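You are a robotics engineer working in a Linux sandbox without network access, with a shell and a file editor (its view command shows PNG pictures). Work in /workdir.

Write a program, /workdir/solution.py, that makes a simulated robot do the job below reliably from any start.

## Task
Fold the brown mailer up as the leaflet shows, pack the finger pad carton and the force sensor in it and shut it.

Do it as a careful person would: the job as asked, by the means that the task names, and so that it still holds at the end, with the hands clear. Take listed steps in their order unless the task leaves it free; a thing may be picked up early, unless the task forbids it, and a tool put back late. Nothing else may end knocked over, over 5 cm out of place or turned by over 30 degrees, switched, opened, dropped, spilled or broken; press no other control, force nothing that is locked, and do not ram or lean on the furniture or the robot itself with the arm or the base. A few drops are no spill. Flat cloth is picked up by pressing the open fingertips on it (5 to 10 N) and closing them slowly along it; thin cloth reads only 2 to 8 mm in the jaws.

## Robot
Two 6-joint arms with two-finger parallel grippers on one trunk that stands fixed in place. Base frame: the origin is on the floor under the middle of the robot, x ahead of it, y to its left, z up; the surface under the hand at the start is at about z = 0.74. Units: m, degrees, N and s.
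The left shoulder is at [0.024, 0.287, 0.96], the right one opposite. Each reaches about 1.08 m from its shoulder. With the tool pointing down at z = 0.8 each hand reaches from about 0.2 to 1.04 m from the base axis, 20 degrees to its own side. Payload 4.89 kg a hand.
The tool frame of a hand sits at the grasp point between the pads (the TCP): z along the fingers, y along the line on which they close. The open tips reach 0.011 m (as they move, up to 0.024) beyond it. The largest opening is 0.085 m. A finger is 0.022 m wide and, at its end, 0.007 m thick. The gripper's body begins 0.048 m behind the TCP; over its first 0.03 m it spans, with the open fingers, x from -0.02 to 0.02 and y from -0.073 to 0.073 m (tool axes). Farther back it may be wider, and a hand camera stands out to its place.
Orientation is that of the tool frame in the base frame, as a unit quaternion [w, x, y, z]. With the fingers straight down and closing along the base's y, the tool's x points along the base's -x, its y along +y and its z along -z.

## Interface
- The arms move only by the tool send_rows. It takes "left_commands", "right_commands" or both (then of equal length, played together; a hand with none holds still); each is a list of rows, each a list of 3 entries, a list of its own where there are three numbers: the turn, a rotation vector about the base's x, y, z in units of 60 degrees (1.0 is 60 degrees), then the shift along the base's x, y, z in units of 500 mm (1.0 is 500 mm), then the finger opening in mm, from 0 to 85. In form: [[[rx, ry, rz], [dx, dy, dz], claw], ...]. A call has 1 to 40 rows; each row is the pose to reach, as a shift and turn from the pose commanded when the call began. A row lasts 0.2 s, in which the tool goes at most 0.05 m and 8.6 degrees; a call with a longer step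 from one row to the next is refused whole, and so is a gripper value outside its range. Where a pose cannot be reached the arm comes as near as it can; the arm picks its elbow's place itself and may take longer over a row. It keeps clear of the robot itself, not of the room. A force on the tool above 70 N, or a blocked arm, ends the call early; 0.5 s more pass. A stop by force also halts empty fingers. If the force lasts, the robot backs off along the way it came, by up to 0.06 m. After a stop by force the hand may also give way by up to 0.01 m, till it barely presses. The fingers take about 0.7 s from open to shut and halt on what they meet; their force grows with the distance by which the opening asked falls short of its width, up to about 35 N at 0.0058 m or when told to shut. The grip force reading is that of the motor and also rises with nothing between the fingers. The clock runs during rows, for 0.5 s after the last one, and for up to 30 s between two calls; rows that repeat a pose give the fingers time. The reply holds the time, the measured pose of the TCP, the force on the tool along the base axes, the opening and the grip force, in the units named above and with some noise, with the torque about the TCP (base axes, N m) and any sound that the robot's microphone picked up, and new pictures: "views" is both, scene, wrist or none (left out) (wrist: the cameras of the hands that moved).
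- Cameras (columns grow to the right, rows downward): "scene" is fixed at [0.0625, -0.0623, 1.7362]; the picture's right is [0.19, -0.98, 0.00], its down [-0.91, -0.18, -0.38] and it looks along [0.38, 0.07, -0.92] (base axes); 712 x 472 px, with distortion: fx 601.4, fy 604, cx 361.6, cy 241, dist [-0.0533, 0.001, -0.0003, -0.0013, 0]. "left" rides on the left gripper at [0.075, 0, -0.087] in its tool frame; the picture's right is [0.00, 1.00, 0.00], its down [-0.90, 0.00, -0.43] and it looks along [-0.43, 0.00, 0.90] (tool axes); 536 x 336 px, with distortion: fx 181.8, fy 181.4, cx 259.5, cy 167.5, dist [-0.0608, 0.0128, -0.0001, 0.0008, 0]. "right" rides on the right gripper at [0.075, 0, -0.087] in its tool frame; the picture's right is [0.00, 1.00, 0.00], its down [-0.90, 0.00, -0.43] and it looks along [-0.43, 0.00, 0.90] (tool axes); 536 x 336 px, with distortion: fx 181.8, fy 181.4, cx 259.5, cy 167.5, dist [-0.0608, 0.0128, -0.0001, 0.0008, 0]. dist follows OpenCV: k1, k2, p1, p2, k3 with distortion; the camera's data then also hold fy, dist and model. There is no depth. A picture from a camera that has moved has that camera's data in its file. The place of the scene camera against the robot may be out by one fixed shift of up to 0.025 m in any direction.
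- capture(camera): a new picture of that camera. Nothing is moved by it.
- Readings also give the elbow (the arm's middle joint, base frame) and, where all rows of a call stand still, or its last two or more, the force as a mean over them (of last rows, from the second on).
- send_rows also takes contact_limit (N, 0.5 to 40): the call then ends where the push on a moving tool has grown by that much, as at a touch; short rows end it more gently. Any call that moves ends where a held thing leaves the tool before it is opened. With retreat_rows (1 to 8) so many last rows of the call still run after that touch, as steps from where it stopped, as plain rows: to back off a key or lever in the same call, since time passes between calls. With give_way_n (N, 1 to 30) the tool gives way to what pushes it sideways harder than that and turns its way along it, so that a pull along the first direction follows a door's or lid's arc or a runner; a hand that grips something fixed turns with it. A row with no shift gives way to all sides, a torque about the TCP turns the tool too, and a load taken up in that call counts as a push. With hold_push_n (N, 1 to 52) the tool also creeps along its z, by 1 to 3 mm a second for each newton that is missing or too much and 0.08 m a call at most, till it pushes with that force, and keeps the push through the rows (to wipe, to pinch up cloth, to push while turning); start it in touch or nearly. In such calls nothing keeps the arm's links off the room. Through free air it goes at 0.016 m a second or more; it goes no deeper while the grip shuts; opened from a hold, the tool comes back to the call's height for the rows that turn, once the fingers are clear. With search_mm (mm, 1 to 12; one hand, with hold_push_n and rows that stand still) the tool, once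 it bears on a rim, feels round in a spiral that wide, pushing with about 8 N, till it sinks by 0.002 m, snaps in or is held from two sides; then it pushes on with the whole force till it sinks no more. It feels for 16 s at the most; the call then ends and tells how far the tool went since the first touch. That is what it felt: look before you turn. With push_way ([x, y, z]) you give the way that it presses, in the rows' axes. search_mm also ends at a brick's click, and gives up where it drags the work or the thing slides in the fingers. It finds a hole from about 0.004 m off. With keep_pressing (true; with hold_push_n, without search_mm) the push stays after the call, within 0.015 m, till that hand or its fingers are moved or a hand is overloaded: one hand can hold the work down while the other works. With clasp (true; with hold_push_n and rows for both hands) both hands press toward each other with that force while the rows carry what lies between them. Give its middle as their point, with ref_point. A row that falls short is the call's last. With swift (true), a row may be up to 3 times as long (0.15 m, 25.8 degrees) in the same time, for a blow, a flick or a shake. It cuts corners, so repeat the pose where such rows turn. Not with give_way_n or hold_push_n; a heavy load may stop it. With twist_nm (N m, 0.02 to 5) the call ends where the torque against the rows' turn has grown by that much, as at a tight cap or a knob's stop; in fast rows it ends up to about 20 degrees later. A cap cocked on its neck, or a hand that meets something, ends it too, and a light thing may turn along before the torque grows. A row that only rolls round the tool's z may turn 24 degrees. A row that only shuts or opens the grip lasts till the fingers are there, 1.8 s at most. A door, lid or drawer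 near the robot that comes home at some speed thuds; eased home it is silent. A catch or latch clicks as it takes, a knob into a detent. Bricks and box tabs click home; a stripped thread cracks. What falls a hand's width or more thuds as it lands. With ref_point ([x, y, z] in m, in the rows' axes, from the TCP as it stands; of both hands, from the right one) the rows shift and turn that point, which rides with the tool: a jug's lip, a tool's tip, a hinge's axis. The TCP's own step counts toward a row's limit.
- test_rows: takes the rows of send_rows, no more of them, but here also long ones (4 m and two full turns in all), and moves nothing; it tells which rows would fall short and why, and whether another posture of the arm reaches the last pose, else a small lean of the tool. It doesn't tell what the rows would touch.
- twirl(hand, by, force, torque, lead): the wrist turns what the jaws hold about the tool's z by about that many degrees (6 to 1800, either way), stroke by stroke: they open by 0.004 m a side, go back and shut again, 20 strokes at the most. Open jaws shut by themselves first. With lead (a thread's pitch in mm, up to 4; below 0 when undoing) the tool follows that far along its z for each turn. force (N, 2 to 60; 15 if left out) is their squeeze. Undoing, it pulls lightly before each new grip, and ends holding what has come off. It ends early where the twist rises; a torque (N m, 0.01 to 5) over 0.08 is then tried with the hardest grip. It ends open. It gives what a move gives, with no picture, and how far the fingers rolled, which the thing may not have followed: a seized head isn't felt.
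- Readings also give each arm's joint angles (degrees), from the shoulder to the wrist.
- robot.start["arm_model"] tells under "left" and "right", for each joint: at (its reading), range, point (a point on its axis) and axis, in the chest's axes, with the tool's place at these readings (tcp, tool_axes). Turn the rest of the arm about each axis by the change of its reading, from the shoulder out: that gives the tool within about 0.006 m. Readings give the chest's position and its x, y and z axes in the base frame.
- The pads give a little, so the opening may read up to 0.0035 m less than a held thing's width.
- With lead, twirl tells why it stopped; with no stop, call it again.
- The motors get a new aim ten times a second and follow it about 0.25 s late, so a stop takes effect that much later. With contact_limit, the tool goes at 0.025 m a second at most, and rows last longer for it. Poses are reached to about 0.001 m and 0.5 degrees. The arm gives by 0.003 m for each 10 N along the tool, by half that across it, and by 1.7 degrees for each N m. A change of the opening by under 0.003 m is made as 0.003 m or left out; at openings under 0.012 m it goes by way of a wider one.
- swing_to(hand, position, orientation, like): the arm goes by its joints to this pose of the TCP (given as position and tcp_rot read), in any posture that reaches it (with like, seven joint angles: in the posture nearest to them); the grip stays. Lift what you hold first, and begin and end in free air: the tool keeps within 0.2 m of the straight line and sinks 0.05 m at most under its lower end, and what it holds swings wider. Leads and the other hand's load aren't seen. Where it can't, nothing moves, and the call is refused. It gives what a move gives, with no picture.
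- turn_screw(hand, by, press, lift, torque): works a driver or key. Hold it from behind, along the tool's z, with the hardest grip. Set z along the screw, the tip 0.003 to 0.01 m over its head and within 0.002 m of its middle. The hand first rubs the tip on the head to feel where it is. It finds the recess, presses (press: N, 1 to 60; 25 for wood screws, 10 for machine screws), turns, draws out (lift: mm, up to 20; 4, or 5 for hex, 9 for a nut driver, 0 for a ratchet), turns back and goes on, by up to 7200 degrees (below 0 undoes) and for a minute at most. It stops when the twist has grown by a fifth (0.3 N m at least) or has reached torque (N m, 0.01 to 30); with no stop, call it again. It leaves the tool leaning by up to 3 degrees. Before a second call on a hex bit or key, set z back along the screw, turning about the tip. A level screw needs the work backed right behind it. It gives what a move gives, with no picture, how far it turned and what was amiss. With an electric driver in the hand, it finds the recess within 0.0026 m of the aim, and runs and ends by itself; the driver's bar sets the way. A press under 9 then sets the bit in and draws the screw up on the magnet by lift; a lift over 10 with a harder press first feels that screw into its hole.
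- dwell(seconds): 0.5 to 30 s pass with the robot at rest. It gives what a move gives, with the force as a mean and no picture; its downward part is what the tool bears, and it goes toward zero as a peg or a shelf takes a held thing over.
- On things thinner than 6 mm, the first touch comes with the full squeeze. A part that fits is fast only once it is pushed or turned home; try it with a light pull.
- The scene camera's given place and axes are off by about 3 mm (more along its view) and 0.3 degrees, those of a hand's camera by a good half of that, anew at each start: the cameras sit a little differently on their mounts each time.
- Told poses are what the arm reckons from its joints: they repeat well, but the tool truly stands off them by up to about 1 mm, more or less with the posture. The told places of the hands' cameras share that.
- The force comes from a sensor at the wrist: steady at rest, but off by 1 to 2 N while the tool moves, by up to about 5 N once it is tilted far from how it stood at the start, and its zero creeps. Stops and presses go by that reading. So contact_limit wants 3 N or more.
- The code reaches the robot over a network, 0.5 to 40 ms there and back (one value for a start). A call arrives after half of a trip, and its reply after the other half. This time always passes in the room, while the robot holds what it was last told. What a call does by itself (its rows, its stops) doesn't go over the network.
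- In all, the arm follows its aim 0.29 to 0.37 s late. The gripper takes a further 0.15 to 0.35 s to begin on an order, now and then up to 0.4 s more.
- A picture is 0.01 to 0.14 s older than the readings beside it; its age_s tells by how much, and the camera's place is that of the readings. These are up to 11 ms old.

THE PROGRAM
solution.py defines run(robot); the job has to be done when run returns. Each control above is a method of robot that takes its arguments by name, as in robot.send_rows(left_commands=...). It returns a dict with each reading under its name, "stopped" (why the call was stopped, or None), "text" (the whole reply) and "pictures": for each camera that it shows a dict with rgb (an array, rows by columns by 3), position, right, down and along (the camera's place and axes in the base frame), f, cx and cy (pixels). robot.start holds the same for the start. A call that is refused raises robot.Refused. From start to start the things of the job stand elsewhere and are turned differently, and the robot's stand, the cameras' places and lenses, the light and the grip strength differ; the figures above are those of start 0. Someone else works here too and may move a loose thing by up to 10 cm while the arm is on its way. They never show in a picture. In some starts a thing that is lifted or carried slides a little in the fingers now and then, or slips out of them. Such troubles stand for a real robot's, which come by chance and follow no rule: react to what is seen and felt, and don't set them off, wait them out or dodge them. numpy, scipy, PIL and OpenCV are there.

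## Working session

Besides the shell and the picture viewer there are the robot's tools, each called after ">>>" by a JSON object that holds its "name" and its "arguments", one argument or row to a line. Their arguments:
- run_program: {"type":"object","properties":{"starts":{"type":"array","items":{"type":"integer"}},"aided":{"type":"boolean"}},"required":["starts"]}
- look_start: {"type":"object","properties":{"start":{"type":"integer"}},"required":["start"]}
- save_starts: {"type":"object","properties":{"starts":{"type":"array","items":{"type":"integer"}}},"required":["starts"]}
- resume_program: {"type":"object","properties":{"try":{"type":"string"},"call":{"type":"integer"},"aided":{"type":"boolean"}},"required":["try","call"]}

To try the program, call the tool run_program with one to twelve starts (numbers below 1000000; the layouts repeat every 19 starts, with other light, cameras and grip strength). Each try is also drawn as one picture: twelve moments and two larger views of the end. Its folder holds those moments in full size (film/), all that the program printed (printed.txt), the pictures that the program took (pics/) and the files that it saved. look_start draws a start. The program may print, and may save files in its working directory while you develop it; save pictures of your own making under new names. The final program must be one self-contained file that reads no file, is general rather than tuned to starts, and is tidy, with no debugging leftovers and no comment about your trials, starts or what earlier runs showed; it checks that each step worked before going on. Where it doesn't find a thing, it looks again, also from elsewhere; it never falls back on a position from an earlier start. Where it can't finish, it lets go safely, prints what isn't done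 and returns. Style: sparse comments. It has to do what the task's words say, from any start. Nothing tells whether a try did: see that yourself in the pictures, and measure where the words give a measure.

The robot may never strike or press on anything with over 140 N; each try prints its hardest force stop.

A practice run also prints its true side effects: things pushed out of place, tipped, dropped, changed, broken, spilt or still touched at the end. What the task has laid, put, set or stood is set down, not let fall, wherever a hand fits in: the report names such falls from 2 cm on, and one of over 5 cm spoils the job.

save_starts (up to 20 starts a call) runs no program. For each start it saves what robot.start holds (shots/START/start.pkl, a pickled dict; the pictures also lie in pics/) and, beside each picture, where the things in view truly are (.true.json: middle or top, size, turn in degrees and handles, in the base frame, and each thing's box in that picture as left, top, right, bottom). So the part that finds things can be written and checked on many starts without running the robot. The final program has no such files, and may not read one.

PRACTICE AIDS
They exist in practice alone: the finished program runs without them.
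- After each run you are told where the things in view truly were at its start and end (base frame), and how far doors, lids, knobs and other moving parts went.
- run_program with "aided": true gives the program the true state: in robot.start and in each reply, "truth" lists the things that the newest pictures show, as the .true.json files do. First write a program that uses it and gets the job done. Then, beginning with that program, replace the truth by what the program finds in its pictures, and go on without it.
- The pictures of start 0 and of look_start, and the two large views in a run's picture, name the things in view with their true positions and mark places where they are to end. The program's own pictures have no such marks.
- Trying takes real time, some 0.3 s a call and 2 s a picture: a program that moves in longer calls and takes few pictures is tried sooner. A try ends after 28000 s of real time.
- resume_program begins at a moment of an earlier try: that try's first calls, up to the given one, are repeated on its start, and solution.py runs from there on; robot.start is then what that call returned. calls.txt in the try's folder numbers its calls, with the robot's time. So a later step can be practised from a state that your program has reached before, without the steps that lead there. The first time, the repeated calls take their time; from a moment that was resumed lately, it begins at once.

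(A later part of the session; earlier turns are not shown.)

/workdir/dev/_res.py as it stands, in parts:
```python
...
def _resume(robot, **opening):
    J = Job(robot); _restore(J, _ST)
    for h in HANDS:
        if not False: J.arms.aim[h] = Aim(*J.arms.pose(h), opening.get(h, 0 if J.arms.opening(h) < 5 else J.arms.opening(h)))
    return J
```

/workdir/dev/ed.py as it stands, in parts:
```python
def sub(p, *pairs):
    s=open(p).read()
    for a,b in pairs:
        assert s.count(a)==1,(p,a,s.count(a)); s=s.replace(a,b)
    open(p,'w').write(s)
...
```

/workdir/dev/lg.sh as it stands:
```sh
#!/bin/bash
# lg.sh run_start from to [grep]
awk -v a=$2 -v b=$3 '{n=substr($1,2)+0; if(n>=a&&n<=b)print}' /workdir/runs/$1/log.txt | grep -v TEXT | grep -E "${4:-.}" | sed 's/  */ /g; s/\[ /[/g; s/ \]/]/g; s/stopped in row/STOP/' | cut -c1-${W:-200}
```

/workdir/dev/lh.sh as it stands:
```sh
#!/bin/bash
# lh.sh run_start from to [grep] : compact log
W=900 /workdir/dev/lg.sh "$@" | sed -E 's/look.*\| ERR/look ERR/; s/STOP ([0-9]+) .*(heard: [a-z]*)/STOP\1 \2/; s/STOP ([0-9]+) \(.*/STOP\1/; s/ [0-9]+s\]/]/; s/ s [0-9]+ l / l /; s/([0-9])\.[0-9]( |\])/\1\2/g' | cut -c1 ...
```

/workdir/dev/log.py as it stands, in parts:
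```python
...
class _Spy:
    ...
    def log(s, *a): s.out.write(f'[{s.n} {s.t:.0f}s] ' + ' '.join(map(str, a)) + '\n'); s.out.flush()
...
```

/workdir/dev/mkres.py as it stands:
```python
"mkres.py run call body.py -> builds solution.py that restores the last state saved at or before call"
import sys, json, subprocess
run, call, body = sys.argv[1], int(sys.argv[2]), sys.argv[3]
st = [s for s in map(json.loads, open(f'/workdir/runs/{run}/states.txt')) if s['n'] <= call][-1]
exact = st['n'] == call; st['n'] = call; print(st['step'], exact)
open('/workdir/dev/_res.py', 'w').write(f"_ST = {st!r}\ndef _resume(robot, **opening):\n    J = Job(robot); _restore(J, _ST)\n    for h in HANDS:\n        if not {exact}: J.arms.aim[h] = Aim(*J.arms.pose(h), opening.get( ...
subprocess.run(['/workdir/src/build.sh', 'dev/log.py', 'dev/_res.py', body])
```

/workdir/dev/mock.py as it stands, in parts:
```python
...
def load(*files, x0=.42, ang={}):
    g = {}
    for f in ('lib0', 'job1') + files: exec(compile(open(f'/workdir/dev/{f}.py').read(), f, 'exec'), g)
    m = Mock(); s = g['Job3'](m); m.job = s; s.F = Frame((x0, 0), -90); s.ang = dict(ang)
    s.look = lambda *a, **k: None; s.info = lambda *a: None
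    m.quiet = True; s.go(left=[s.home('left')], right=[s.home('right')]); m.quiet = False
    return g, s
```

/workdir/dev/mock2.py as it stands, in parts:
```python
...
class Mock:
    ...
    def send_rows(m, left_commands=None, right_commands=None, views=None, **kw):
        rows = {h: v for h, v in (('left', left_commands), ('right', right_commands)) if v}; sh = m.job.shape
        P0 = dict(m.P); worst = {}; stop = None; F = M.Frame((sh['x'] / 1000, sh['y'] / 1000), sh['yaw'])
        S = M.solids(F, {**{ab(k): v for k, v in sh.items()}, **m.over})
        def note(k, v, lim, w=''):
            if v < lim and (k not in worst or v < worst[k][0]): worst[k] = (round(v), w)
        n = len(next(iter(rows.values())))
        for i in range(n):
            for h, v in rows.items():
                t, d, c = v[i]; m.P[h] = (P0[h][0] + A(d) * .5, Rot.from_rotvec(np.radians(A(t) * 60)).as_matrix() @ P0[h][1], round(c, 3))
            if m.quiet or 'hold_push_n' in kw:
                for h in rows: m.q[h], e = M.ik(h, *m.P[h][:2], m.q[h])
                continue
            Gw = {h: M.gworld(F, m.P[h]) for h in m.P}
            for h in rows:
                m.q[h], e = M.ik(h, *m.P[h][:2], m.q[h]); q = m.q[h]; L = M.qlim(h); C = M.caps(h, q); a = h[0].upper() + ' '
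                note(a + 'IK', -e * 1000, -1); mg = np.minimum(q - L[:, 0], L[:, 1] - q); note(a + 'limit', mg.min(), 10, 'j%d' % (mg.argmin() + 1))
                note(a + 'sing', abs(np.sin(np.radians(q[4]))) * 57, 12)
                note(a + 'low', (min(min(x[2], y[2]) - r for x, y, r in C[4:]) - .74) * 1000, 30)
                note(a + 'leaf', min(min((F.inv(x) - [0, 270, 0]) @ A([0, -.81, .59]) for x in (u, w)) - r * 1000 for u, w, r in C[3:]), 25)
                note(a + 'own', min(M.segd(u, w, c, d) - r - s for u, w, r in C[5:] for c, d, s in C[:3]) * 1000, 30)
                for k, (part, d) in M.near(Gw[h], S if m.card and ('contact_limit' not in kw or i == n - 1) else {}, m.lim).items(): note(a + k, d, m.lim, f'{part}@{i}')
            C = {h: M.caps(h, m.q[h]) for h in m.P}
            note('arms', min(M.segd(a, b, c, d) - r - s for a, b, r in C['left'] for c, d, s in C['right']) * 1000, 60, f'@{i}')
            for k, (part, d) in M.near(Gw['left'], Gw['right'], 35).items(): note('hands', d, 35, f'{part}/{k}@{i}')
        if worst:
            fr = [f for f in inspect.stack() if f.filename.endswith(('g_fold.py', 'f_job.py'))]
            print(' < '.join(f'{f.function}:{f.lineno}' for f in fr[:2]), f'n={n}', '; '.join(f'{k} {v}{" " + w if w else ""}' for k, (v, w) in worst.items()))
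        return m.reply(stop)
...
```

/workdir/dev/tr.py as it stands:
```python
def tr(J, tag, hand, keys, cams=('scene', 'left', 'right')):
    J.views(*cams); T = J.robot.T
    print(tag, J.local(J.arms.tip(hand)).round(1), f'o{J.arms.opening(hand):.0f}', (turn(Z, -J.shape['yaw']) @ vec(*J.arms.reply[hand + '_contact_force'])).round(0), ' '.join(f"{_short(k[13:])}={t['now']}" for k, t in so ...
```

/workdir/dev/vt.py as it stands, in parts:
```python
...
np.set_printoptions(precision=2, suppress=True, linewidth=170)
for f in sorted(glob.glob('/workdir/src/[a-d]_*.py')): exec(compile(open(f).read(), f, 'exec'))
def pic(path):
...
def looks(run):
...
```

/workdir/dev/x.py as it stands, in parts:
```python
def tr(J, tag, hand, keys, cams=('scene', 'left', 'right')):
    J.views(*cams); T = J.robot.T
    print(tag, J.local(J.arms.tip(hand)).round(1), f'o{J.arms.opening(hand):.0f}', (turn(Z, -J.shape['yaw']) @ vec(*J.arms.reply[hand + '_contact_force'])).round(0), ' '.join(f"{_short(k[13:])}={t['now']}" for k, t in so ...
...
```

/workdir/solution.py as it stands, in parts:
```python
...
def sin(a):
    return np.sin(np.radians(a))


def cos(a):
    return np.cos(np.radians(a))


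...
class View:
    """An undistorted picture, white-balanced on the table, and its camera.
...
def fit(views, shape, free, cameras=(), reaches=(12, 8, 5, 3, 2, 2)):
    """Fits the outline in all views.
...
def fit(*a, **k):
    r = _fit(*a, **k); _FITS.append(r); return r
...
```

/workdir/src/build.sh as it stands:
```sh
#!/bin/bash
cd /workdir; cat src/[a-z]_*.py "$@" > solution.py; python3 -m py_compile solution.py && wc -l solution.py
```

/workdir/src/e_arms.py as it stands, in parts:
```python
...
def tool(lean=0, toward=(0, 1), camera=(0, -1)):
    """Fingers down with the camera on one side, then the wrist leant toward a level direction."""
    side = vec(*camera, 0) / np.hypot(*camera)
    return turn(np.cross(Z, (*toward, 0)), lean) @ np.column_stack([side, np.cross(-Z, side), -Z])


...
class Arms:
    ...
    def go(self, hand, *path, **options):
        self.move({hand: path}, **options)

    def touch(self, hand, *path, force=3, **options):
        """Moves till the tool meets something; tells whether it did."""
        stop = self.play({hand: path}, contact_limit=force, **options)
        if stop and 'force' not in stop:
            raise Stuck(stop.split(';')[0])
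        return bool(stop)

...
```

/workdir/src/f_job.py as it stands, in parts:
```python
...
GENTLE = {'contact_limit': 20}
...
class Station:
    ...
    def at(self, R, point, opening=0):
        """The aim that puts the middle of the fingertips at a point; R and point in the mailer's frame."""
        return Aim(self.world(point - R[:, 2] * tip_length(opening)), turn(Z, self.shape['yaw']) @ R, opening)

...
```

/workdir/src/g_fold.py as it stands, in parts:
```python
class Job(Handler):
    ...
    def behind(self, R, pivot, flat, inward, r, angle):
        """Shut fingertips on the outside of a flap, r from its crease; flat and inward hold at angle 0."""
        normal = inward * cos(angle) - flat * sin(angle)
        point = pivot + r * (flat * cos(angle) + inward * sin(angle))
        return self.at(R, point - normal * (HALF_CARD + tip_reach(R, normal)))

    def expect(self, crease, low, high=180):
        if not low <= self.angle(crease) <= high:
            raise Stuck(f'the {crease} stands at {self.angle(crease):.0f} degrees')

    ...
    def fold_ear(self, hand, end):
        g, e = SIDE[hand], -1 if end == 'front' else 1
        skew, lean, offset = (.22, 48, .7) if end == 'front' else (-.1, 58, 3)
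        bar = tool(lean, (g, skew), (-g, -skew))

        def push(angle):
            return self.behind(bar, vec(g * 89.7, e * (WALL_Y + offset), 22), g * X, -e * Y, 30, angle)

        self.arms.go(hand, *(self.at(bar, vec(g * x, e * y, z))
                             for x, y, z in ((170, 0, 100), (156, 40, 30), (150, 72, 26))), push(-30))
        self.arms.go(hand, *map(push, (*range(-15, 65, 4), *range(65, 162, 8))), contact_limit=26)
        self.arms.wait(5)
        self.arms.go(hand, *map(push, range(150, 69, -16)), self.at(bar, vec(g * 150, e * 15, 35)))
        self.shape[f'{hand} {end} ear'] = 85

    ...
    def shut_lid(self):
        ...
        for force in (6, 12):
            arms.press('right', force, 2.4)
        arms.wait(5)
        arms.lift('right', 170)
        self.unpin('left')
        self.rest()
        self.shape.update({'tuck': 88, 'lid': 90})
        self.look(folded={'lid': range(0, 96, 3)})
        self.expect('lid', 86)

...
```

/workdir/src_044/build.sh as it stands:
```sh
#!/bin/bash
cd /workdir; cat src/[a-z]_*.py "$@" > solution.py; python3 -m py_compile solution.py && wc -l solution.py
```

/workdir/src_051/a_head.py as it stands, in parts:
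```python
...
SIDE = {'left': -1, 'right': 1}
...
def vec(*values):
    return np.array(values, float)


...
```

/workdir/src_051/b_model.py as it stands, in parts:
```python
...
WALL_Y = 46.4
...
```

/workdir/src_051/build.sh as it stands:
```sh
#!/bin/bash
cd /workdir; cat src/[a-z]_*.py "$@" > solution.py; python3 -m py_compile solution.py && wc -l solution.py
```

```bash
cd /workdir && cp -r src src_057 && dev/lh.sh 057_start28 93 112 | cut -c1-200; echo; dev/lh.sh 057_start28 312 350 | cut -c1-220
```

```text
[93] fold_ear 1067 l [-65 -26 21] o0 F[1 3 -0] r [27 -47 38] o2 F[-1. -0 2] 
[94] fold_ear 1068 d l [-64 -27 22] o0 F[0 3 -0] r [27 -47 38] o2 F[-1 -0 2] 
[95] fold_ear 1069 l [-149 -15 35] o0 F[-0 1 -0] r [27 -47 38] o2 F[-0 0 2] 
[95] > fold_ear left back
[96] fold_ear 1065 l [-110 73 22] o0 F[0 1 -0] r [27 -47 38] o2 F[-0 0 2] 
[97] fold_ear 1067 l [-113 28 24] o0 F[1. 1 -1.] r [31 -51 39] o3 F[-0 -0 3] STOP24
[97] STUCK fold_ear: STOP24
[97] STUCK fold_ears: STOP24
[98] let_go 1373 l [-205 17 87.] o0 F[0 1 -1.] r [31 -51 39] o2 F[0 0 1] 
[99] let_go 1373 l [-205 17 87.] o0 F[0 1 -0] r [32. -51 39.] o2 F[-0 0 2] STOP1
[100] let_go 1373 l [-205 17 87.] o0 F[0 1 -1.] r [31 -51 38] o14 F[-0 0 2] 
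[101] let_go 1373 l [-205 17 87.] o0 F[0 1 -0] r [73 -52 145] o14 F[-0 -0 1] 
[102] rest 695 l [-239 -10 175.] o0 F[-0 1 -1.] r [239 -9 174] o0 F[-0 0 1] 
[105] look ERR [-0 -0 -0.] z-0 t0 lbe=17 lfe=93.2
[105] > fold_ears left
[105] > hold_front right
[106] grip_front 932 l [-244. -1 175.] o0 F[-0 1. -1.] r [28 -56. 76] o34 F[-1 -0 2] 
[107] grip_front 933 l [-244. -1 175.] o0 F[-0 1. -0] r [28 -50 38] o34 F[-1 -0 1] 
[108] grip_card 927 l [-244. -1 175.] o0 F[-0 1 -0] r [27 -50 37.] o2 F[-0 -0 2] 
[109] hold_front 938 l [-243 -1 175.] o0 F[-0 1 -0] r [28 -47. 37] o2 F[-0 0 2] 
[109] > fold_ear left front
[110] fold_ear 1065 l [-109 -72 22] o0 F[-0 2 -0] r [28 -47 37] o2 F[-0 0 1] 
[111] fold_ear 1067 l [-65. -26 21] o0 F[0 3 -0] r [28 -47 37] o2 F[-1 -0 1] 
[112] fold_ear 1068 d l [-65. -26 21] o0 F[1. 2 -0] r [28 -47 37] o2 F[-1. -0 1] 

[312] press_at 913 l [-100 -7 71] o0 F[-0 0 -0] r [239 -8 174] o0 F[0 0 1] 
[313] press_at 914 l [-99 -7. 63] o0 F[-5 2 29] r [239 -9. 174] o0 F[0 0 1] 
[314] shut_lid 1354 l [-99 -6 63] o0 F[-5 3. 29] r [-0 33 215] o46 F[-0 0. -0] 
[315] shut_lid 1356 l [-99 -6 63] o0 F[-4 3. 29] r [-0 24 141] o46 F[-0 0 5] 
[316] shut_lid 1357 l [-99 -6 63] o0 F[-4 2 29] r [-0 -13 82.] o48 F[6. 0 7] 
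[317] shut_lid 1358 l [-99 -6 63] o0 F[-3 2 29] r [-0 -31 80] o46 F[0 0 1] STOP2
[318] shut_lid 1358 l [-99 -6 63] o0 F[-4 2 29] r [-0. -51 70] o46 F[1 0 3.] 
[319] shut_lid 1360 l [-99 -6 63] o0 F[-4. 2 28] r [-0 -52 64] o46 F[1. 0 3] 
[320] shut_lid 1360 l [-99 -6 63] o0 F[-3 2 28] r [-0 -49 62] o46 F[2 -2 12] 
[321] shut_lid 1361 d l [-99 -6 63] o0 F[-3 2 29.] r [-0 -49 62] o46 F[2 -2 12] 
[322] shut_lid 1362 l [-99 -6 63] o0 F[-3 2 29] r [0 -51 144] o46 F[0 0 0] 
[323] unpin 1304 l [-100 -8 94] o0 F[-0 0 -1] r [0 -51 144] o46 F[-0 0 0] 
[324] unpin 1305 l [-200 0 150] o0 F[-0 1 -1] r [0 -51 144] o46 F[-0 0 0] 
[325] rest 695 l [-239 -10 175] o0 F[-0 1 -1] r [239 -9 175] o0 F[0 0 1] 
[328] look ERR [-0 -0 -0.] z-0 t0 bw=91 fw=89 liw=85 llw=92 low=89 lwt=94 l=91 riw=85 rlw=91 row=89 rwt=93 tf=88.1
[328] STUCK shut_lid: the lid stands at 85 degrees [409 -10 -91] fw=89 bw=91 l=85 t=89 lfe=85 lbe=85 rfe=85 rbe=85 row=89 rwt=90 riw=90 low=88 lwt=90 liw=90 lw=86 rw=86 | ERR [-0 -0 -0.] z-0
[329] rest 695 l [-239 -9 175] o0 F[-0 1 -0] r [239 -10 175] o0 F[0 -0 1] 
[332] look ERR [0. -0 0.] z-0 t0 bw=91 fw=89 liw=85 llw=92 low=89 lwt=94 l=91 riw=85 rlw=91 row=89 rwt=93.7
[332] > shut_lid 
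[333] pin 1300 l [-149 -7 120] o0 F[-0 0 -1.] r [239 -10 175] o0 F[0 -0 1] 
[334] press_at 912 l [-100 -7 91] o0 F[-0 1 -0] r [239 -10 175] o0 F[-0 -0 1] 
[335] press_at 913 l [-100. -7 71] o0 F[-0 1 -0] r [239 -10 175] o0 F[0. -0 1] 
[336] press_at 914 l [-98 -6 63] o0 F[-3 2 29] r [239 -10 175] o0 F[0 -0 1] 
[337] shut_lid 1354 l [-98 -6 63] o0 F[-3 2 29] r [-0 -49 164] o46 F[0 0 1] 
[338] shut_lid 1356 l [-98 -6 63] o0 F[-3 2. 29] r [-0 -7 82] o46 F[0 0 0] 
[339] shut_lid 1357 l [-98 -6 63] o0 F[-3 1 29] r [-0 -17 79] o46 F[0 0. 0] 
[340] shut_lid 1358 l [-98 -6 63] o0 F[-2 2. 29] r [-0 -53 70] o46 F[-0 0 0] 
[341] shut_lid 1360 l [-98 -6 63] o0 F[-2 2 29] r [-0 -52 63] o46 F[-0 0. 4] 
[342] shut_lid 1360 l [-98 -6 63] o0 F[-2 2. 29] r [-0 -50 62] o47 F[1 -0 11] 
[343] shut_lid 1361 d l [-98 -6 63] o0 F[-2 2 29] r [-0 -50 62] o47 F[1 -1 11] 
[344] shut_lid 1362 l [-98 -6 63] o0 F[-2 2 29] r [-0 -53 144] o46 F[-0 0 -0] 
[345] unpin 1304 l [-100 -7 94] o0 F[-0 0 -1] r [-0 -53 143] o46 F[-0 0 -0] 
[346] unpin 1305 l [-199 0 150] o0 F[0 1 -1] r [-0 -53 143] o46 F[-0 0 0.] 
[347] rest 695 l [-239 -9 175] o0 F[-0 1 -1] r [240 -9 173] o0 F[0. 0 1] 
[350] look ERR [-0 -0 -0] z-0 t0 bw=91 fw=89 liw=85 llw=92 low=89 lwt=94 l=91 riw=85 rlw=91 row=89 rwt=93.7
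```

View /workdir/runs/057_start28/film.png

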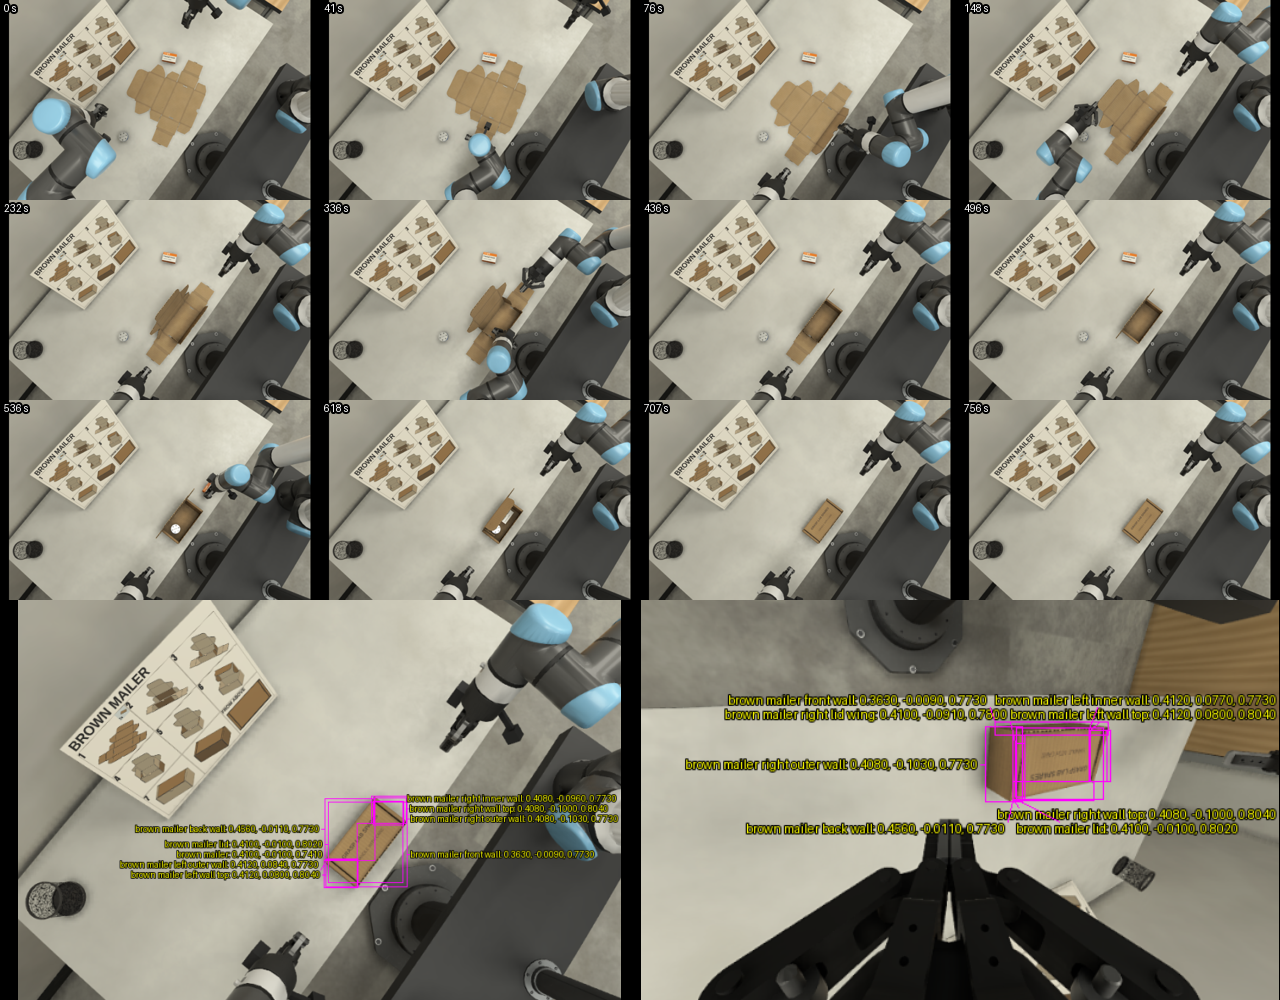

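```bash
cd /workdir && for d in runs/057_start* runs/051_start*; do echo -n "$(basename $d): "; awk '/> shut_lid/{f=1} f' $d/log.txt | grep -E "\] look" | sed -E 's/.* l=([0-9.]+) t=.*agree ([0-9.]+) doubt (\[[^]]*\]).* l=([0-9.]+) .*/\1 (\2) true \4/' | cut -c1-40 | tr '\n' ';'; echo -n " ear: "; grep -A2 "> fold_ear left back" $d/log.txt | grep "fold_ear 10[56]. s 3[0-9]\|fold_ear .* s 23" | grep -c stopped; done; grep -E "^\[8[0-9] .*look" runs/057_start28/log.txt | tail -1 | cut -c1-200
cat > dev/x_body.py <<'EOF'
def run(robot):
    J = _resume(robot); self = J; arms = J.arms; hand, end = 'left', 'back'
    g, e = SIDE[hand], 1
    skew, lean, offset = (-.1, 58, 3)
    bar = tool(lean, (g, skew), (-g, -skew))
    def push(angle):
        z, r = np.interp(angle, [60, 100], [17, 22]), np.interp(angle, [60, 100], [36, 30])
        return self.behind(bar, vec(g * 89.7, e * (WALL_Y + offset), z), g * X, -e * Y, r, angle)
    self.arms.go(hand, *(self.at(bar, vec(g * x, e * y, z))
                         for x, y, z in ((170, 0, 100), (156, 40, 30), (150, 72, 26))), push(-30))
    tr(J, -30, hand, 'bw lbe low', ('scene', 'left'))
    for a, b in ((-15, 26), (29, 50), (53, 74), (77, 98), (101, 162)):
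        stop = arms.touch(hand, *map(push, range(a, b, 4)), force=26)
        tr(J, f'{b} {stop}', hand, 'bw lbe low', ('scene', 'left', 'right'))
        if stop: break
EOF
cat dev/tr.py dev/x_body.py > dev/x.py; python3 dev/mkres.py 057_start28 95 dev/x.py
```

```text
057_start12: 88.1 (0.82) true 91.5; ear: 0
057_start15: 88.5 (0.75) true 91.5; ear: 0
057_start18: 87.9 (0.83) true 91.5; ear: 0
057_start21: 88.4 (0.78) true 91.5; ear: 0
057_start27: 88.5 (0.80) true 91.5; ear: 0
057_start28: 85.3 (0.71) true 91.5;84.4 (0.69) true 91.5;87.3 (0.70) true 91.5; ear: 1
057_start30: 88.5 (0.77) true 91.5; ear: 0
057_start32: 88.1 (0.86) true 91.5; ear: 0
057_start33: 88.9 (0.81) true 91.5; ear: 1
057_start35: 88.1 (0.80) true 91.5; ear: 0
057_start45: 87.9 (0.83) true 91.5; ear: 0
051_start0: 88.5 (0.79) true 91.5; ear: 0
051_start1: 88.4 (0.79) true 91.5; ear: 0
051_start10: 88.5 (0.78) true 91.5; ear: 0
051_start17: 88.0 (0.82) true 91.5; ear: 0
051_start3: 30.8 (0.73) true 31.5;28.9 (0.76) true 30.0;30.2 (0.80) true 30.9;30.1 (0.54) true 30.7; ear: 0
051_start4: 27.8 (0.80) true 28.4;93.6 (0.69) true 91.5; ear: 1
051_start5: 87.6 (0.82) true 91.5; ear: 1
051_start6: 89.3 (0.69) true 91.5; ear: 0
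[87 182s] look  [415.4  -3.  -91.7] fw=82.0 bw=78.2 l=2.2 t=0.4 agree 0.63 doubt [0.1 0.2 0.  0.3 0.5 0.9 0.8] fits 1 | ERR [-0.5 -0.7 -0.2] z-0 t0 
1525 solution.py
fold_ear left back True
```

>>> {"name": "resume_program", "arguments": {
  "try": "057_start28",
  "call": 95,
  "aided": true
}}

```text
start 28: the program ran to its end; ended at 228 s after 23 calls; force stops 0; side effects: spares mailer front is still touched; spares mailer left back ear is still touched; picture: runs/058_start28/film.png
truly, at the start (base frame, m): brown mailer middle [0.482, -0.079, 0.741], turned -77.0 degrees; finger pad carton middle [0.653, -0.235, 0.749], turned -155.0 degrees; brown mailer inside top [0.485, -0.078, 0.743], turned -77.0 degrees; force sensor middle [0.59, 0.217, 0.749], turned -120.0 degrees; brown mailer right inner wall middle [0.524, -0.268, 0.741], turned to -0.0 degrees (shut 90.0, open 0.0); brown mailer right wall top middle [0.516, -0.235, 0.741], turned to -0.0 degrees (shut 90.0, open 0.0); brown mailer right back ear middle [0.58, -0.17, 0.741], turned to 0.0 degrees (shut 90.0, open 0.0); brown mailer right outer wall middle [0.509, -0.201, 0.741], turned to -0.0 degrees (shut 90.0, open 0.0); brown mailer right lid wing middle [0.654, -0.148, 0.741], turned to 0.0 degrees (shut 90.0, open 0.0); brown mailer left lid wing middle [0.609, 0.057, 0.741], turned to 0.0 degrees (shut 90.0, open 0.0); brown mailer left back ear middle [0.532, 0.045, 0.741], turned to 0.0 degrees (shut 90.0, open 0.0); brown mailer right front ear middle [0.431, -0.203, 0.741], turned to -0.0 degrees (shut 90.0, open 0.0); brown mailer left inner wall middle [0.439, 0.111, 0.741], turned to -0.0 degrees (shut 90.0, open 0.0); brown mailer left wall top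 middle [0.447, 0.077, 0.741], turned to -0.0 degrees (shut 90.0, open 0.0); brown mailer tuck flap middle [0.703, -0.029, 0.741], turned to -0.0 degrees (shut 90.0, open 0.0); brown mailer left outer wall middle [0.454, 0.043, 0.741], turned to -0.0 degrees (shut 90.0, open 0.0)
truly, at the end (base frame, m): brown mailer middle [0.416, -0.003, 0.742], turned -92.0 degrees; finger pad carton middle [0.653, -0.235, 0.749], turned -155.0 degrees; brown mailer inside top [0.42, -0.003, 0.743], turned -92.0 degrees; force sensor middle [0.59, 0.217, 0.749], turned -120.0 degrees; brown mailer left back ear middle [0.465, 0.069, 0.773], turned to 147.6 degrees (shut 90.0, open 0.0); brown mailer front wall middle [0.368, -0.001, 0.773], turned to 88.0 degrees (shut 90.0, open 0.0); brown mailer left front ear middle [0.392, 0.087, 0.772], turned to 93.2 degrees (shut 90.0, open 0.0); brown mailer left outer wall middle [0.42, 0.122, 0.742], turned to 0.1 degrees (shut 90.0, open 0.0); brown mailer right front ear middle [0.364, -0.111, 0.772], turned to -1.0 degrees (shut 90.0, open 0.0); brown mailer left wall top middle [0.422, 0.157, 0.742], turned to 0.9 degrees (shut 90.0, open 0.0); brown mailer left lid wing middle [0.501, 0.099, 0.843], turned to 0.1 degrees (shut 90.0, open 0.0); brown mailer back wall middle [0.473, -0.005, 0.772], turned to 70.7 degrees (shut 90.0, open 0.0); brown mailer right outer wall middle [0.411, -0.127, 0.742], turned to 0.2 degrees (shut 90.0, open 0.0); brown mailer left inner wall middle [0.423, 0.191, 0.743], turned to 0.9 degrees (shut 90.0, open 0.0); brown mailer lid middle [0.497, -0.005, 0.844], turned to 1.0 degrees (shut 90.0, open 0.0); brown mailer right back ear middle [0.468, -0.115, 0.77], turned to -1.0 degrees (shut 90.0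, open 0.0)
truly, parts that move: brown mailer right inner wall turns from 90 (shut) to 0 (open) degrees: -0 at the start, -0 to 1.5 on the way, 1.2 at the end; brown mailer right wall top turns from 90 (shut) to 0 (open) degrees: -0 at the start, -1.3 to 1.2 on the way, -1.3 at the end; brown mailer right back ear turns from 90 (shut) to 0 (open) degrees: 0 at the start, -4.4 to 0.6 on the way, -1 at the end; brown mailer right outer wall turns from 90 (shut) to 0 (open) degrees: -0 at the start, -0.7 to 2 on the way, 0.2 at the end; brown mailer right lid wing turns from 90 (shut) to 0 (open) degrees: 0 at the start, 0 to 0.7 on the way, 0.6 at the end; brown mailer left lid wing turns from 90 (shut) to 0 (open) degrees: 0 at the start, 0 to 0.1 on the way, 0.1 at the end; brown mailer left back ear turns from 90 (shut) to 0 (open) degrees: 0 at the start, -4.4 to 147.8 on the way, 147.6 at the end; brown mailer right front ear turns from 90 (shut) to 0 (open) degrees: -0 at the start, -6.3 to 0.1 on the way, -1 at the end
-30 [-115.1   76.5   17.7] o0 [-1.  0. -1.] bw=76.1 lbe=-1.1 low=0.1
26 False [-126.1   43.3   17.1] o0 [-1.  2. -1.] bw=87.8 lbe=22.9 low=0.1
50 False [-121.1   29.3   17.4] o0 [-2.  2. -1.] bw=88.3 lbe=43.4 low=0.1
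74 False [-109.1   19.5   18.4] o0 [-3.  1. -1.] bw=87.9 lbe=70.4 low=0.1
98 False [-93.1  18.1  22.1] o0 [-3.  0. -1.] bw=83.5 lbe=98.2 low=0.1
162 False [-64.4  29.7  22. ] o0 [-2. -1. -0.] bw=70.7 lbe=147.6 low=0.1
```

```bash
cd /workdir && cat > /tmp/e3.py <<'EOF'
exec(open('/workdir/dev/ed.py').read())
E, F, G = ('/workdir/src/' + n for n in ('e_arms.py', 'f_job.py', 'g_fold.py'))
sub(G, ("""            return self.behind(bar, vec(g * 89.7, e * (WALL_Y + offset), 22), g * X, -e * Y, 30, angle)
""", """            # Nothing holds the back wall: only a low push far out on its ear leaves it standing.
            ease = np.interp(angle, [60, 100], [5.5, 0]) * (end == 'back')
            return self.behind(bar, vec(g * 89.7, e * (WALL_Y + offset), 22 - ease), g * X, -e * Y, 30 + ease, angle)
"""), ("(*range(-15, 65, 4), *range(65, 162, 8))), contact_limit=26)", "(*range(-15, 65, 4), *range(65, 162, 8))), **GENTLE)"),
("self.expect('lid', 86)", "self.expect('lid', 82)"))
EOF
python3 /tmp/e3.py; dev/lh.sh 057_start33 50 72 | cut -c1-150; for d in runs/057_start*; do echo "$(basename $d): $(python3 - $d <<'EOF'
import sys,json,re
out=[]
for l in open(sys.argv[1]+'/states.txt'):
    s=json.loads(l)['step'].split()
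    if s[0] in ('pinch','pick','put_aside','slide','put_in','press_top','roll_again','seek','stand_back'): out.append({'pinch':'P','pick':'k','put_aside':'A','slide':'S','put_in':'I','press_top':'t','roll_again':'R','seek':'?','stand_back':'B'}[s[0]]+(s[1][0] if s[0]=='pinch' else s[1][1] if s[0] in('put_aside','put_in') else ''))
L=open(sys.argv[1]+'/log.txt').read()
print(' '.join(out), '| pushes', len(re.findall(r'stand_back \d+ s 13 ', L)), 'drags', len(re.findall(r'\]\s+drag ', L)), 'latch', len(re.findall(r'latch \d+ s 1 .*', L)))
EOF
)"; done
```

```text
[50] look ERR [-0 -1 -0] z0 t0 
[51] drag 881 l [-319. -4. 0] o83 F[-0 0. -0] r [358 91 249] o84 F[-0 1 -0] 
[54] look ERR [-0 -1 -0] z0 t0 
[55] fork_front 974 l [-218 -0 0] o83 F[-0 0 -1.] r [87 -130 145] o60 F[-0 2 0] 
[56] fork_front 975 l [-218 -0 81] o83 F[-0 0 -0] r [88. -130 145] o60 F[0. 2 1.] 
[57] fork_front 976 l [-218 -0 81] o83 F[-0 0 -0] r [27 -130 45] o60 F[-0 2 1.] 
[58] fork_front 977 l [-218 -0 81] o83 F[-0 0 -0] r [28. -80 39] o60 F[-0 2 0] 
[59] fork_front 979 l [-218. -0 14] o78 F[-0 0 -0] r [28. -80 39] o60 F[-0 2 0] STOP5
[60] fork_front 979 l [-218 0 14] o78 F[-0 -0 -0] r [28. -80 39] o60 F[-0 2 0] 
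[61] fork_front 980 l [-218 0 14] o78 F[-0 0. -0] r [28 -76 31] o15 F[-0 2 0] 
[62] grip_card 927 l [-218 0 14] o78 F[-0 0 -0] r [28 -76 31] o0 F[-0 2 0] 
[62] STUCK fold_front: the right hand missed the card [420 0 -90.] 
[63] let_go 1373 l [-218 0 14] o78 F[-0 0. -0] r [28 -154 113.] o0 F[0 2 0] 
[64] let_go 1373 l [-218 0 128] o78 F[-1 -0 -1.] r [28 -154 112] o0 F[-0 2 0] 
[65] rest 695 l [-240. -10 175] o0 F[-0 0 0] r [240 -10 175] o0 F[-0 1 -0] 
[68] look ERR [-0 -1 -0.] z0 t0 
[68] > fold_front 
[68] > lay_out 
[69] lay_out 866 l [-245 -27 187] o85 F[-0 0 0] r [466 -16 250] o85 F[-0 1 0.] 
[69] > pinch left
[70] pinch 836 l [-227 3 133] o85 F[-0 0 -0] r [466 -16 250] o85 F[-0 1 0.] 
[72] look ERR [-0 -1. -0] z0 t0 
057_start12: ? ? k Ai Pl B t t Io k Ii k | pushes 2 drags 1 latch 2
057_start15: ? ? k Ao k Ai Pl B t t Io k Ii k | pushes 2 drags 1 latch 2
057_start18: ? ? Pl B t t Io k Ii k | pushes 1 drags 1 latch 3
057_start21: ? ? k Ao k Ai Pl B t t Io k Ii k | pushes 2 drags 1 latch 2
057_start27: ? ? k Ao k Ai Pr Pl B t t Io k Ii k | pushes 2 drags 3 latch 4
057_start28: ? ? Pl B t t Io k Ii k | pushes 2 drags 1 latch 2
057_start30: ? ? k Ai Pr Pr Pl B t t Io k Ii k | pushes 2 drags 3 latch 2
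057_start32: ? ? k Ao k Ai Pl B t t Io k Ii k | pushes 1 drags 2 latch 6
057_start33: ? ? k Ao k Ai Pl Pl B t t Io k Ii k | pushes 2 drags 2 latch 2
057_start35: ? ? k Ao k Ai Pl B t t Io k Ii k | pushes 2 drags 1 latch 3
057_start45: ? ? Pl B t t Io k Ii k | pushes 1 drags 1 latch 2
```

```bash
cd /workdir && python3 - <<'EOF'
import glob,re,numpy as np
for d in sorted(glob.glob('runs/05[17]_start*')+glob.glob('runs/044_start*')):
    last={}; out=[]; m0=None; mdone=False
    for l in open(d+'/log.txt'):
        n=re.match(r'\[(\d+)',l)
        if not n: continue
        m=re.search(r'find (\w+) \[ *([-\d.]+) +([-\d.]+) +[-\d.]+ *\] ([\d.]+)',l)
        if m and float(m[4])>1.2:
            p=np.array([float(m[2]),float(m[3])])
            if m[1] in last and last[m[1]] is not None and np.linalg.norm(p-last[m[1]])>8: out.append(f'{m[1]}@{n[1]} {np.linalg.norm(p-last[m[1]]):.0f}')
            last[m[1]]=p
        if re.search(r'\]\s+(put_aside|put_in) \d+ s',l): last={k:(None if k==cur else v) for k,v in last.items()}
        m=re.search(r'> pick (\w+)',l)
        if m: cur={'force':'fs','finger':'fpc'}[m[1]]
        m=re.search(r'\] (?:look|calibrate)[a-z ]*\[ *([-\d.]+) +([-\d.]+) +([-\d.]+) *\]',l)
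        if m:
            p=np.array([float(x) for x in m.groups()])
            if m0 is not None and np.linalg.norm((p-m0)[:2])>22: out.append(f'M@{n[1]} {np.linalg.norm((p-m0)[:2]):.0f}')
            m0=p
        if re.search(r'\]\s+drag \d+ s',l): m0=None
    print(d[5:],out)
EOF
```

```text
044_start0 ['fpc@23 86']
044_start1 ['fpc@23 158', 'M@93 51', 'fpc@105 64']
044_start14 ['fs@23 78', 'fpc@36 47']
044_start2 ['fs@23 52', 'fpc@36 108', 'fs@267 82']
044_start7 []
044_start8 ['fs@23 88', 'fpc@279 41']
051_start0 ['fs@274 62']
051_start1 []
051_start10 []
051_start17 []
051_start3 ['M@328 59', 'M@336 56', 'M@345 47']
051_start4 ['fs@273 64']
051_start5 []
051_start6 []
057_start12 []
057_start15 []
057_start18 []
057_start21 []
057_start27 []
057_start28 []
057_start30 []
057_start32 []
057_start33 []
057_start35 ['fpc@28 62', 'fpc@30 28']
057_start45 []
```

```bash
cd /workdir && W=170 dev/lh.sh 057_start35 11 33 'find|>|items|STOP' | cut -c1-170; echo; W=170 dev/lh.sh 051_start4 255 276 'find|>|STOP|STUCK'; echo;  W=170 dev/lh.sh 051_start0 255 276 'find|>|STOP|STUCK'
```

```text
[11] > seek force sensor
[11] find fs [523. 234. 0.] 27 err [-1. -1.] yaw 82 tilt 0 z 0.749
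[11] items fs [523. 234. 0.] err [-1. -1.] edge 265.0
[11] > seek finger pad carton
[11] find fpc [436 -371. 188.] 3 err [-0 1.] yaw -172 tilt 0 z 0.749
[11] items fs [523. 234. 0.] err [-1. -1.] fpc [436 -371. 188.] err [-0 1.] edge 265.0
[11] > fold_front 
[11] > lay_out 
[11] > pick force sensor left
[13] find fs [523. 234. 0.] 12 err [-1. -1.] yaw 82 tilt 0 z 0.749
[15] find fs [524. 234. 0.] 12 err [0. -1.] yaw 82 tilt 0 z 0.749
[18] > put_aside force sensor left
[23] find fs [549 258 0.] 12 err [-0 -1] yaw 82 tilt 0 z 0.749
[24] items fs [549 258 0.] fpc [436 -371. 188.] edge 265.0
[24] > pick finger pad carton right
[26] find fpc [436 -371. 188] 2 err [-0 1.] yaw -172 tilt 0 z 0.749
[28] find fpc [413. -314. 192] 3 err [1. -3.] yaw -168 tilt 0 z 0.749
[30] find fpc [403 -288 192.] 2 err [-0 0] yaw -168 tilt 0 z 0.749
[32] find fpc [403 -288. 192.] 2 err [-0 1.] yaw -168 tilt 0 z 0.749

[256] > press_top left
[264] > pack force sensor
[269] find fs [373 45 0.] 0 err [-104 -280] yaw -65 tilt 0 z 0.749
[269] > put_in force sensor left
[269] > pick force sensor left
[271] find fs [478. 325. 0.] 10 err [0. -1.] yaw -65 tilt 0 z 0.749
[273] find fs [473. 261. 0.] 11 err [0. -1.] yaw -68 tilt 0 z 0.749
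[275] find fs [473. 261. 0.] 11 err [0. -1.] yaw -68 tilt 0 z 0.749

[257] > press_top left
[265] > pack force sensor
[270] find fs [367 -0 0.] 0 err [98 -245] yaw 85 tilt 0 z 0.749
[270] > put_in force sensor left
[270] > pick force sensor left
[272] find fs [269. 244. 0.] 9 err [0. -1.] yaw 85 tilt 0 z 0.749
[274] find fs [285. 184. 0.] 11 err [0. -1.] yaw 89 tilt 0 z 0.749
[276] find fs [285. 185. 0.] 10 err [0. 0.] yaw 89 tilt 0 z 0.749
```

```bash
cd /workdir && python3 - <<'EOF'
import glob,re,collections,numpy as np
K={'fold_front':['fw'],'fold_back':['bw'],'roll_side right':['row'],'stand_back':['bw'],'roll_side left':['low'],'fold_tuck':['t'],'fold_wing left':['lw'],'fold_wing right':['rw']}
top=('fold_front','fold_back','fold_ears','roll_side','stand_back','pack','fold_tuck','fold_wing','shut_lid')
R=collections.defaultdict(list); A=collections.defaultdict(list); ears=[]; finds=collections.defaultdict(list)
for d in sorted(glob.glob('runs/05[17]_start*')):
    step=None; looks=[]
    def close():
        if step in K and looks:
            l=looks[0] if step.startswith('roll') else looks[-1] if step!='stand_back' else looks[0]
            if step.startswith('roll'): l=looks[0]
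            if step=='fold_back': l=[x for x in looks if 'bw=' in x][min(1,len(looks)-1)]
            if step=='fold_front': l=[x for x in looks if 'fw=' in x.split('|')[0]]; l=l[min(1,len(l)-1)] if l else ''
            if step=='fold_tuck' or step.startswith('fold_wing'): l=looks[0]
            for k in K[step]:
                m=re.search(r' %s=([-\d.]+)'%k,l.split('|')[0])
                if m: R[step].append(round(float(m[1])))
    for l in open(d+'/log.txt'):
        m=re.search(r'\] > (\w+ ?\w*)',l)
        if m and m[1].split()[0] in top: close(); step=m[1].strip(); looks=[]
        if re.search(r'\] look',l):
            looks.append(l); m=re.search(r'agree ([\d.]+) doubt \[ *([\d.]+) +([\d.]+).*fits (\d+)',l)
            if m: A[step].append((float(m[1]),max(float(m[2]),float(m[3])),int(m[4]),d[5:]))
        m=re.search(r'\] ear .*\[ *([-\d.]+) +([-\d.]+)',l)
        if m: ears.append(max(float(m[1]),float(m[2])))
        m=re.search(r'find (\w+) \[.*?\] ([\d.]+) err \[ *([-\d.]+) +([-\d.]+)',l)
        if m: finds[m[1], np.hypot(float(m[3]),float(m[4]))<8].append(float(m[2]))
    close()
for k,v in R.items(): print(k, sorted(v))
for k,v in A.items(): print(k, 'agree min', sorted(x[0] for x in v)[:4], 'doubt', max(x[1] for x in v), 'refits', [x[3] for x in v if x[2]>1][:6])
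print('ears', sorted(ears)[-5:])
for k,v in finds.items(): print(k, len(v), sorted(v)[:6], sorted(v)[-3:])
EOF
```

```text
fold_front [80, 81, 81, 81, 81, 81, 81, 81, 81, 81, 82, 82, 82, 82, 82, 82, 82, 82, 82]
fold_back [78, 78, 78, 78, 78, 78, 78, 78, 78, 78, 78, 78, 78, 78, 78, 78, 78, 78, 79]
roll_side right [88, 89, 89, 89, 89, 89, 89, 89, 89, 90, 90, 90, 90, 90, 90, 90, 90, 90, 90]
stand_back [75, 76, 76, 76, 76, 76, 89, 90, 90, 90, 91, 91, 91, 91, 91, 91, 91, 91, 91, 91, 91, 91, 91, 91, 92]
roll_side left [1, 1, 1, 88, 88, 89, 89, 89, 89, 89, 89, 89, 89, 89, 90, 90, 90, 90, 90, 90, 90, 90]
fold_tuck [45, 45, 45, 45, 46, 46, 46, 46, 46, 47, 47, 47, 47, 47, 47, 47, 47, 48, 48]
fold_wing left [86, 86, 90, 91, 92, 92, 92, 92, 92, 92, 92, 92, 93, 93, 93, 93, 94, 95, 96]
fold_wing right [85, 87, 88, 91, 91, 91, 92, 92, 92, 92, 92, 93, 93, 94, 94, 94, 94, 95, 95]
fold_front agree min [0.51, 0.57, 0.57, 0.58] doubt 0.4 refits ['057_start32']
fold_back agree min [0.54, 0.58, 0.58, 0.61] doubt 0.3 refits []
fold_ears left agree min [0.6, 0.61, 0.61, 0.62] doubt 0.4 refits []
fold_ears right agree min [0.62, 0.64, 0.65, 0.65] doubt 0.3 refits []
roll_side right agree min [0.65, 0.68, 0.71, 0.72] doubt 0.2 refits []
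stand_back agree min [0.58, 0.6, 0.63, 0.63] doubt 0.3 refits []
roll_side left agree min [0.61, 0.66, 0.69, 0.69] doubt 0.3 refits []
pack force agree min [0.62, 0.63, 0.63, 0.68] doubt 0.3 refits []
pack finger agree min [0.63, 0.64, 0.64, 0.66] doubt 0.3 refits []
fold_tuck agree min [0.66, 0.68, 0.68, 0.7] doubt 0.2 refits []
fold_wing left agree min [0.67, 0.67, 0.69, 0.69] doubt 0.2 refits []
fold_wing right agree min [0.67, 0.68, 0.69, 0.71] doubt 0.2 refits []
shut_lid agree min [0.54, 0.69, 0.69, 0.69] doubt 1.2 refits ['051_start3', '051_start3']
ears [-83.0, -83.0, -80.0, -66.0, -66.0]
('fs', np.True_) 110 [8.2, 9.2, 9.2, 9.2, 9.3, 9.4] [39.6, 40.5, 41.8]
('fpc', np.True_) 121 [2.0, 2.0, 2.0, 2.1, 2.1, 2.1] [3.4, 3.4, 3.5]
('fs', np.False_) 21 [0.0, 0.0, 0.0, 0.0, 0.0, 0.0] [0.0, 0.0, 0.1]
('fpc', np.False_) 19 [0.0, 0.0, 0.0, 0.0, 0.0, 0.0] [0.0, 0.0, 0.0]
```

```bash
cd /workdir && grep -hE "\] look" runs/05[17]_start*/log.txt /dev/null | grep -E "agree 0\.(4|5)" | sed -E 's/ doubt \[[^]]*\]//; s/ (lfe|lbe|rfe|rbe|liw|riw|lwt|rwt)=[0-9.]+//g' | cut -c1-170; grep -n -B3 -E "fits [2-9]" runs/057_start32/log.txt | cut -c1-170 | tail -8; ls runs/057_start32/pics | head -8; grep -E "calibrate .*agree" runs/05[17]_start*/log.txt | sed -E 's/.*agree ([0-9.]+).*/\1/' | sort | head -5 | tr '\n' ' '
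```

```text
[120 211s] look right scene [417.7  -2.7 -92. ] fw=82.0 bw=44.9 l=0.6 t=0.8 agree 0.54 fits 1 | ERR [-0.3 -0.8 -0.2] z-0 t0 bw=46.0
[345 692s] look  [493.4 127.4 -90.1] fw=84.3 bw=89.9 l=30.1 t=63.8 row=90.5 low=87.9 lw=0.9 rw=95.4 agree 0.54 fits 1 | ERR [  0.6 -10.4  -0.1] z-0 t0 bw=89.4 fw=89.7 llw
[251 480s] look  [423.5  -0.6 -90. ] fw=88.7 bw=77.6 l=1.1 t=1.2 row=89.0 agree 0.58 fits 1 | ERR [-1.2 -0.6  0. ] z4 t3 bw=76.1 fw=90.5 row=89.5
[79 110s] look left scene [419.3  -0.3 -89.8]  agree 0.58 fits 1 | ERR [0.  0.8 0.1] z0 t0 
[86 120s] look left scene [418.5  -1.6 -89.1]  agree 0.57 fits 1 | ERR [0.2 0.7 0.1] z0 t0 
[148 262s] look  [418.9  -1.2 -89.5] fw=81.8 bw=78.3 l=2.1 t=0.7 agree 0.58 fits 1 | ERR [-0.2  0.8  0.1] z0 t0 
[132 240s] look  [420.9  -3.2 -90.5] fw=82.2 bw=77.9 l=2.9 t=0.7 agree 0.58 fits 1 | ERR [ 0.6 -0.9 -0.1] z0 t0 
[41 65s] look left scene [533.8 -11.  118.3]  agree 0.57 fits 1 | ERR [ 0.3 -1.8 -0.1] z-0 t0 
[44 67s] look left scene [533.7 -10.6 118.2]  agree 0.51 fits 1 | ERR [ 0.1 -1.5 -0.1] z-0 t0 
11-[11 14s] find fpc [ 419.5 -347.5  353.5] 2.0 err [-0.5 -0.5] yaw -6.0 tilt 0 z 0.749
12-[11 14s] items fs [428. 228.   0.] err [0. 0.] fpc [ 419.5 -347.5  353.5] err [-0.5 -0.5] edge 316.0
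13:[11 14s] calibrate  [533.4 -10.5 118.2]  agree 0.77 doubt [0.1 0.2 0. ] fits 2 | ERR [-0.1 -1.2 -0.2] z-0 t0 
--
59-[47 71s]     pinch 844 s 5 l [-228.4    4.1    4.1] o85.1 F[0.  0.3 0.9] r [-352.1  305.8  250. ] o85.1 F[ 0.7  1.5 -0.2] stopped in row 5 (left hand): the force on th
60-[48 76s]     pinch 849 s 17 l [-218.6   -3.     1.9] o85.1 F[ 0.1 -0.3  0.3] r [-352.1  305.8  249.9] o85.1 F[ 0.8  1.4 -0.3] 
61-[49 77s]     pinch 851 s 2 l [-218.6   -3.     1.4] o82.8 F[0.  0.  0.3] r [-352.1  305.8  250. ] o85.1 F[0.9 1.7 0.3] 
62:[54 77s] look  [534.2  -9.8 118.6]  agree 0.60 doubt [0.2 0.2 0.1] fits 3 | ERR [ 0.4 -1.5 -0.2] z-0 t0 
000_left.json
000_left.png
000_right.json
000_right.png
000_scene.json
000_scene.png
002_left.json
002_left.png
0.70 0.75 0.77 0.79 0.80 
```

```bash
cd /workdir && src/build.sh >/dev/null && cat > /tmp/wrong.py <<'EOF'
import sys,json,glob,re; sys.path.insert(0,'/workdir')
from solution import *
from PIL import Image
def views(run,calls,fixes):
    out=[]
    for c in calls:
        f=glob.glob(f'{run}/pics/{c:03d}_*.json')[0] if glob.glob(f'{run}/pics/{c:03d}_*.json') else None
        fs=[g for g in glob.glob(f'{run}/pics/{c:03d}_*.json') if 'true' not in g]
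        for f in fs:
            p=json.load(open(f)); p['rgb']=np.array(Image.open(f[:-5]+'.png').convert('RGB')); out.append(View(p,np.array(fixes[f.split('_')[-1][:-5]])))
    return out
rng=np.random.default_rng(0)
for run in ('runs/057_start32','runs/057_start28','runs/051_start5'):
    S=[json.loads(l) for l in open(run+'/states.txt')]
    for st in S:
        if st['step'].split()[0] in ('fold_back','roll_side','fold_tuck','shut_lid'):
            n=st['n']; V=views(run,(n-2,n-1,n),st['fixes'])
            if len(V)<3: continue
            sh=st['shape']; free={'x':15,'y':15,'yaw':5,**st['loose']}
            good=fit(V,sh,free)[1]; bad=[]
            for k in range(8):
                s=dict(sh); a=rng.uniform(0,6.3); r=rng.uniform(20,90); s['x']+=r*np.cos(a); s['y']+=r*np.sin(a); s['yaw']+=rng.uniform(-15,15)
                f,ag,db=fit(V,s,free); e=np.hypot(f['x']-sh['x'],f['y']-sh['y'])
                if e>4: bad.append((round(ag,2),round(e),round(max(db['x'],db['y']),1)))
            print(run[5:],st['step'],round(good,2),[tuple(map(float,b)) for b in sorted(bad)[-3:]])
EOF
python3 /tmp/wrong.py
```

```text
057_start28 fold_tuck  0.68 [(0.07, 35.0, 1.0), (0.07, 62.0, 2.8), (0.23, 32.0, 3.5)]
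051_start5 roll_side left 0.79 [(0.48, 9.0, 0.2), (0.48, 9.0, 0.2), (0.79, 9.0, 0.2)]
```

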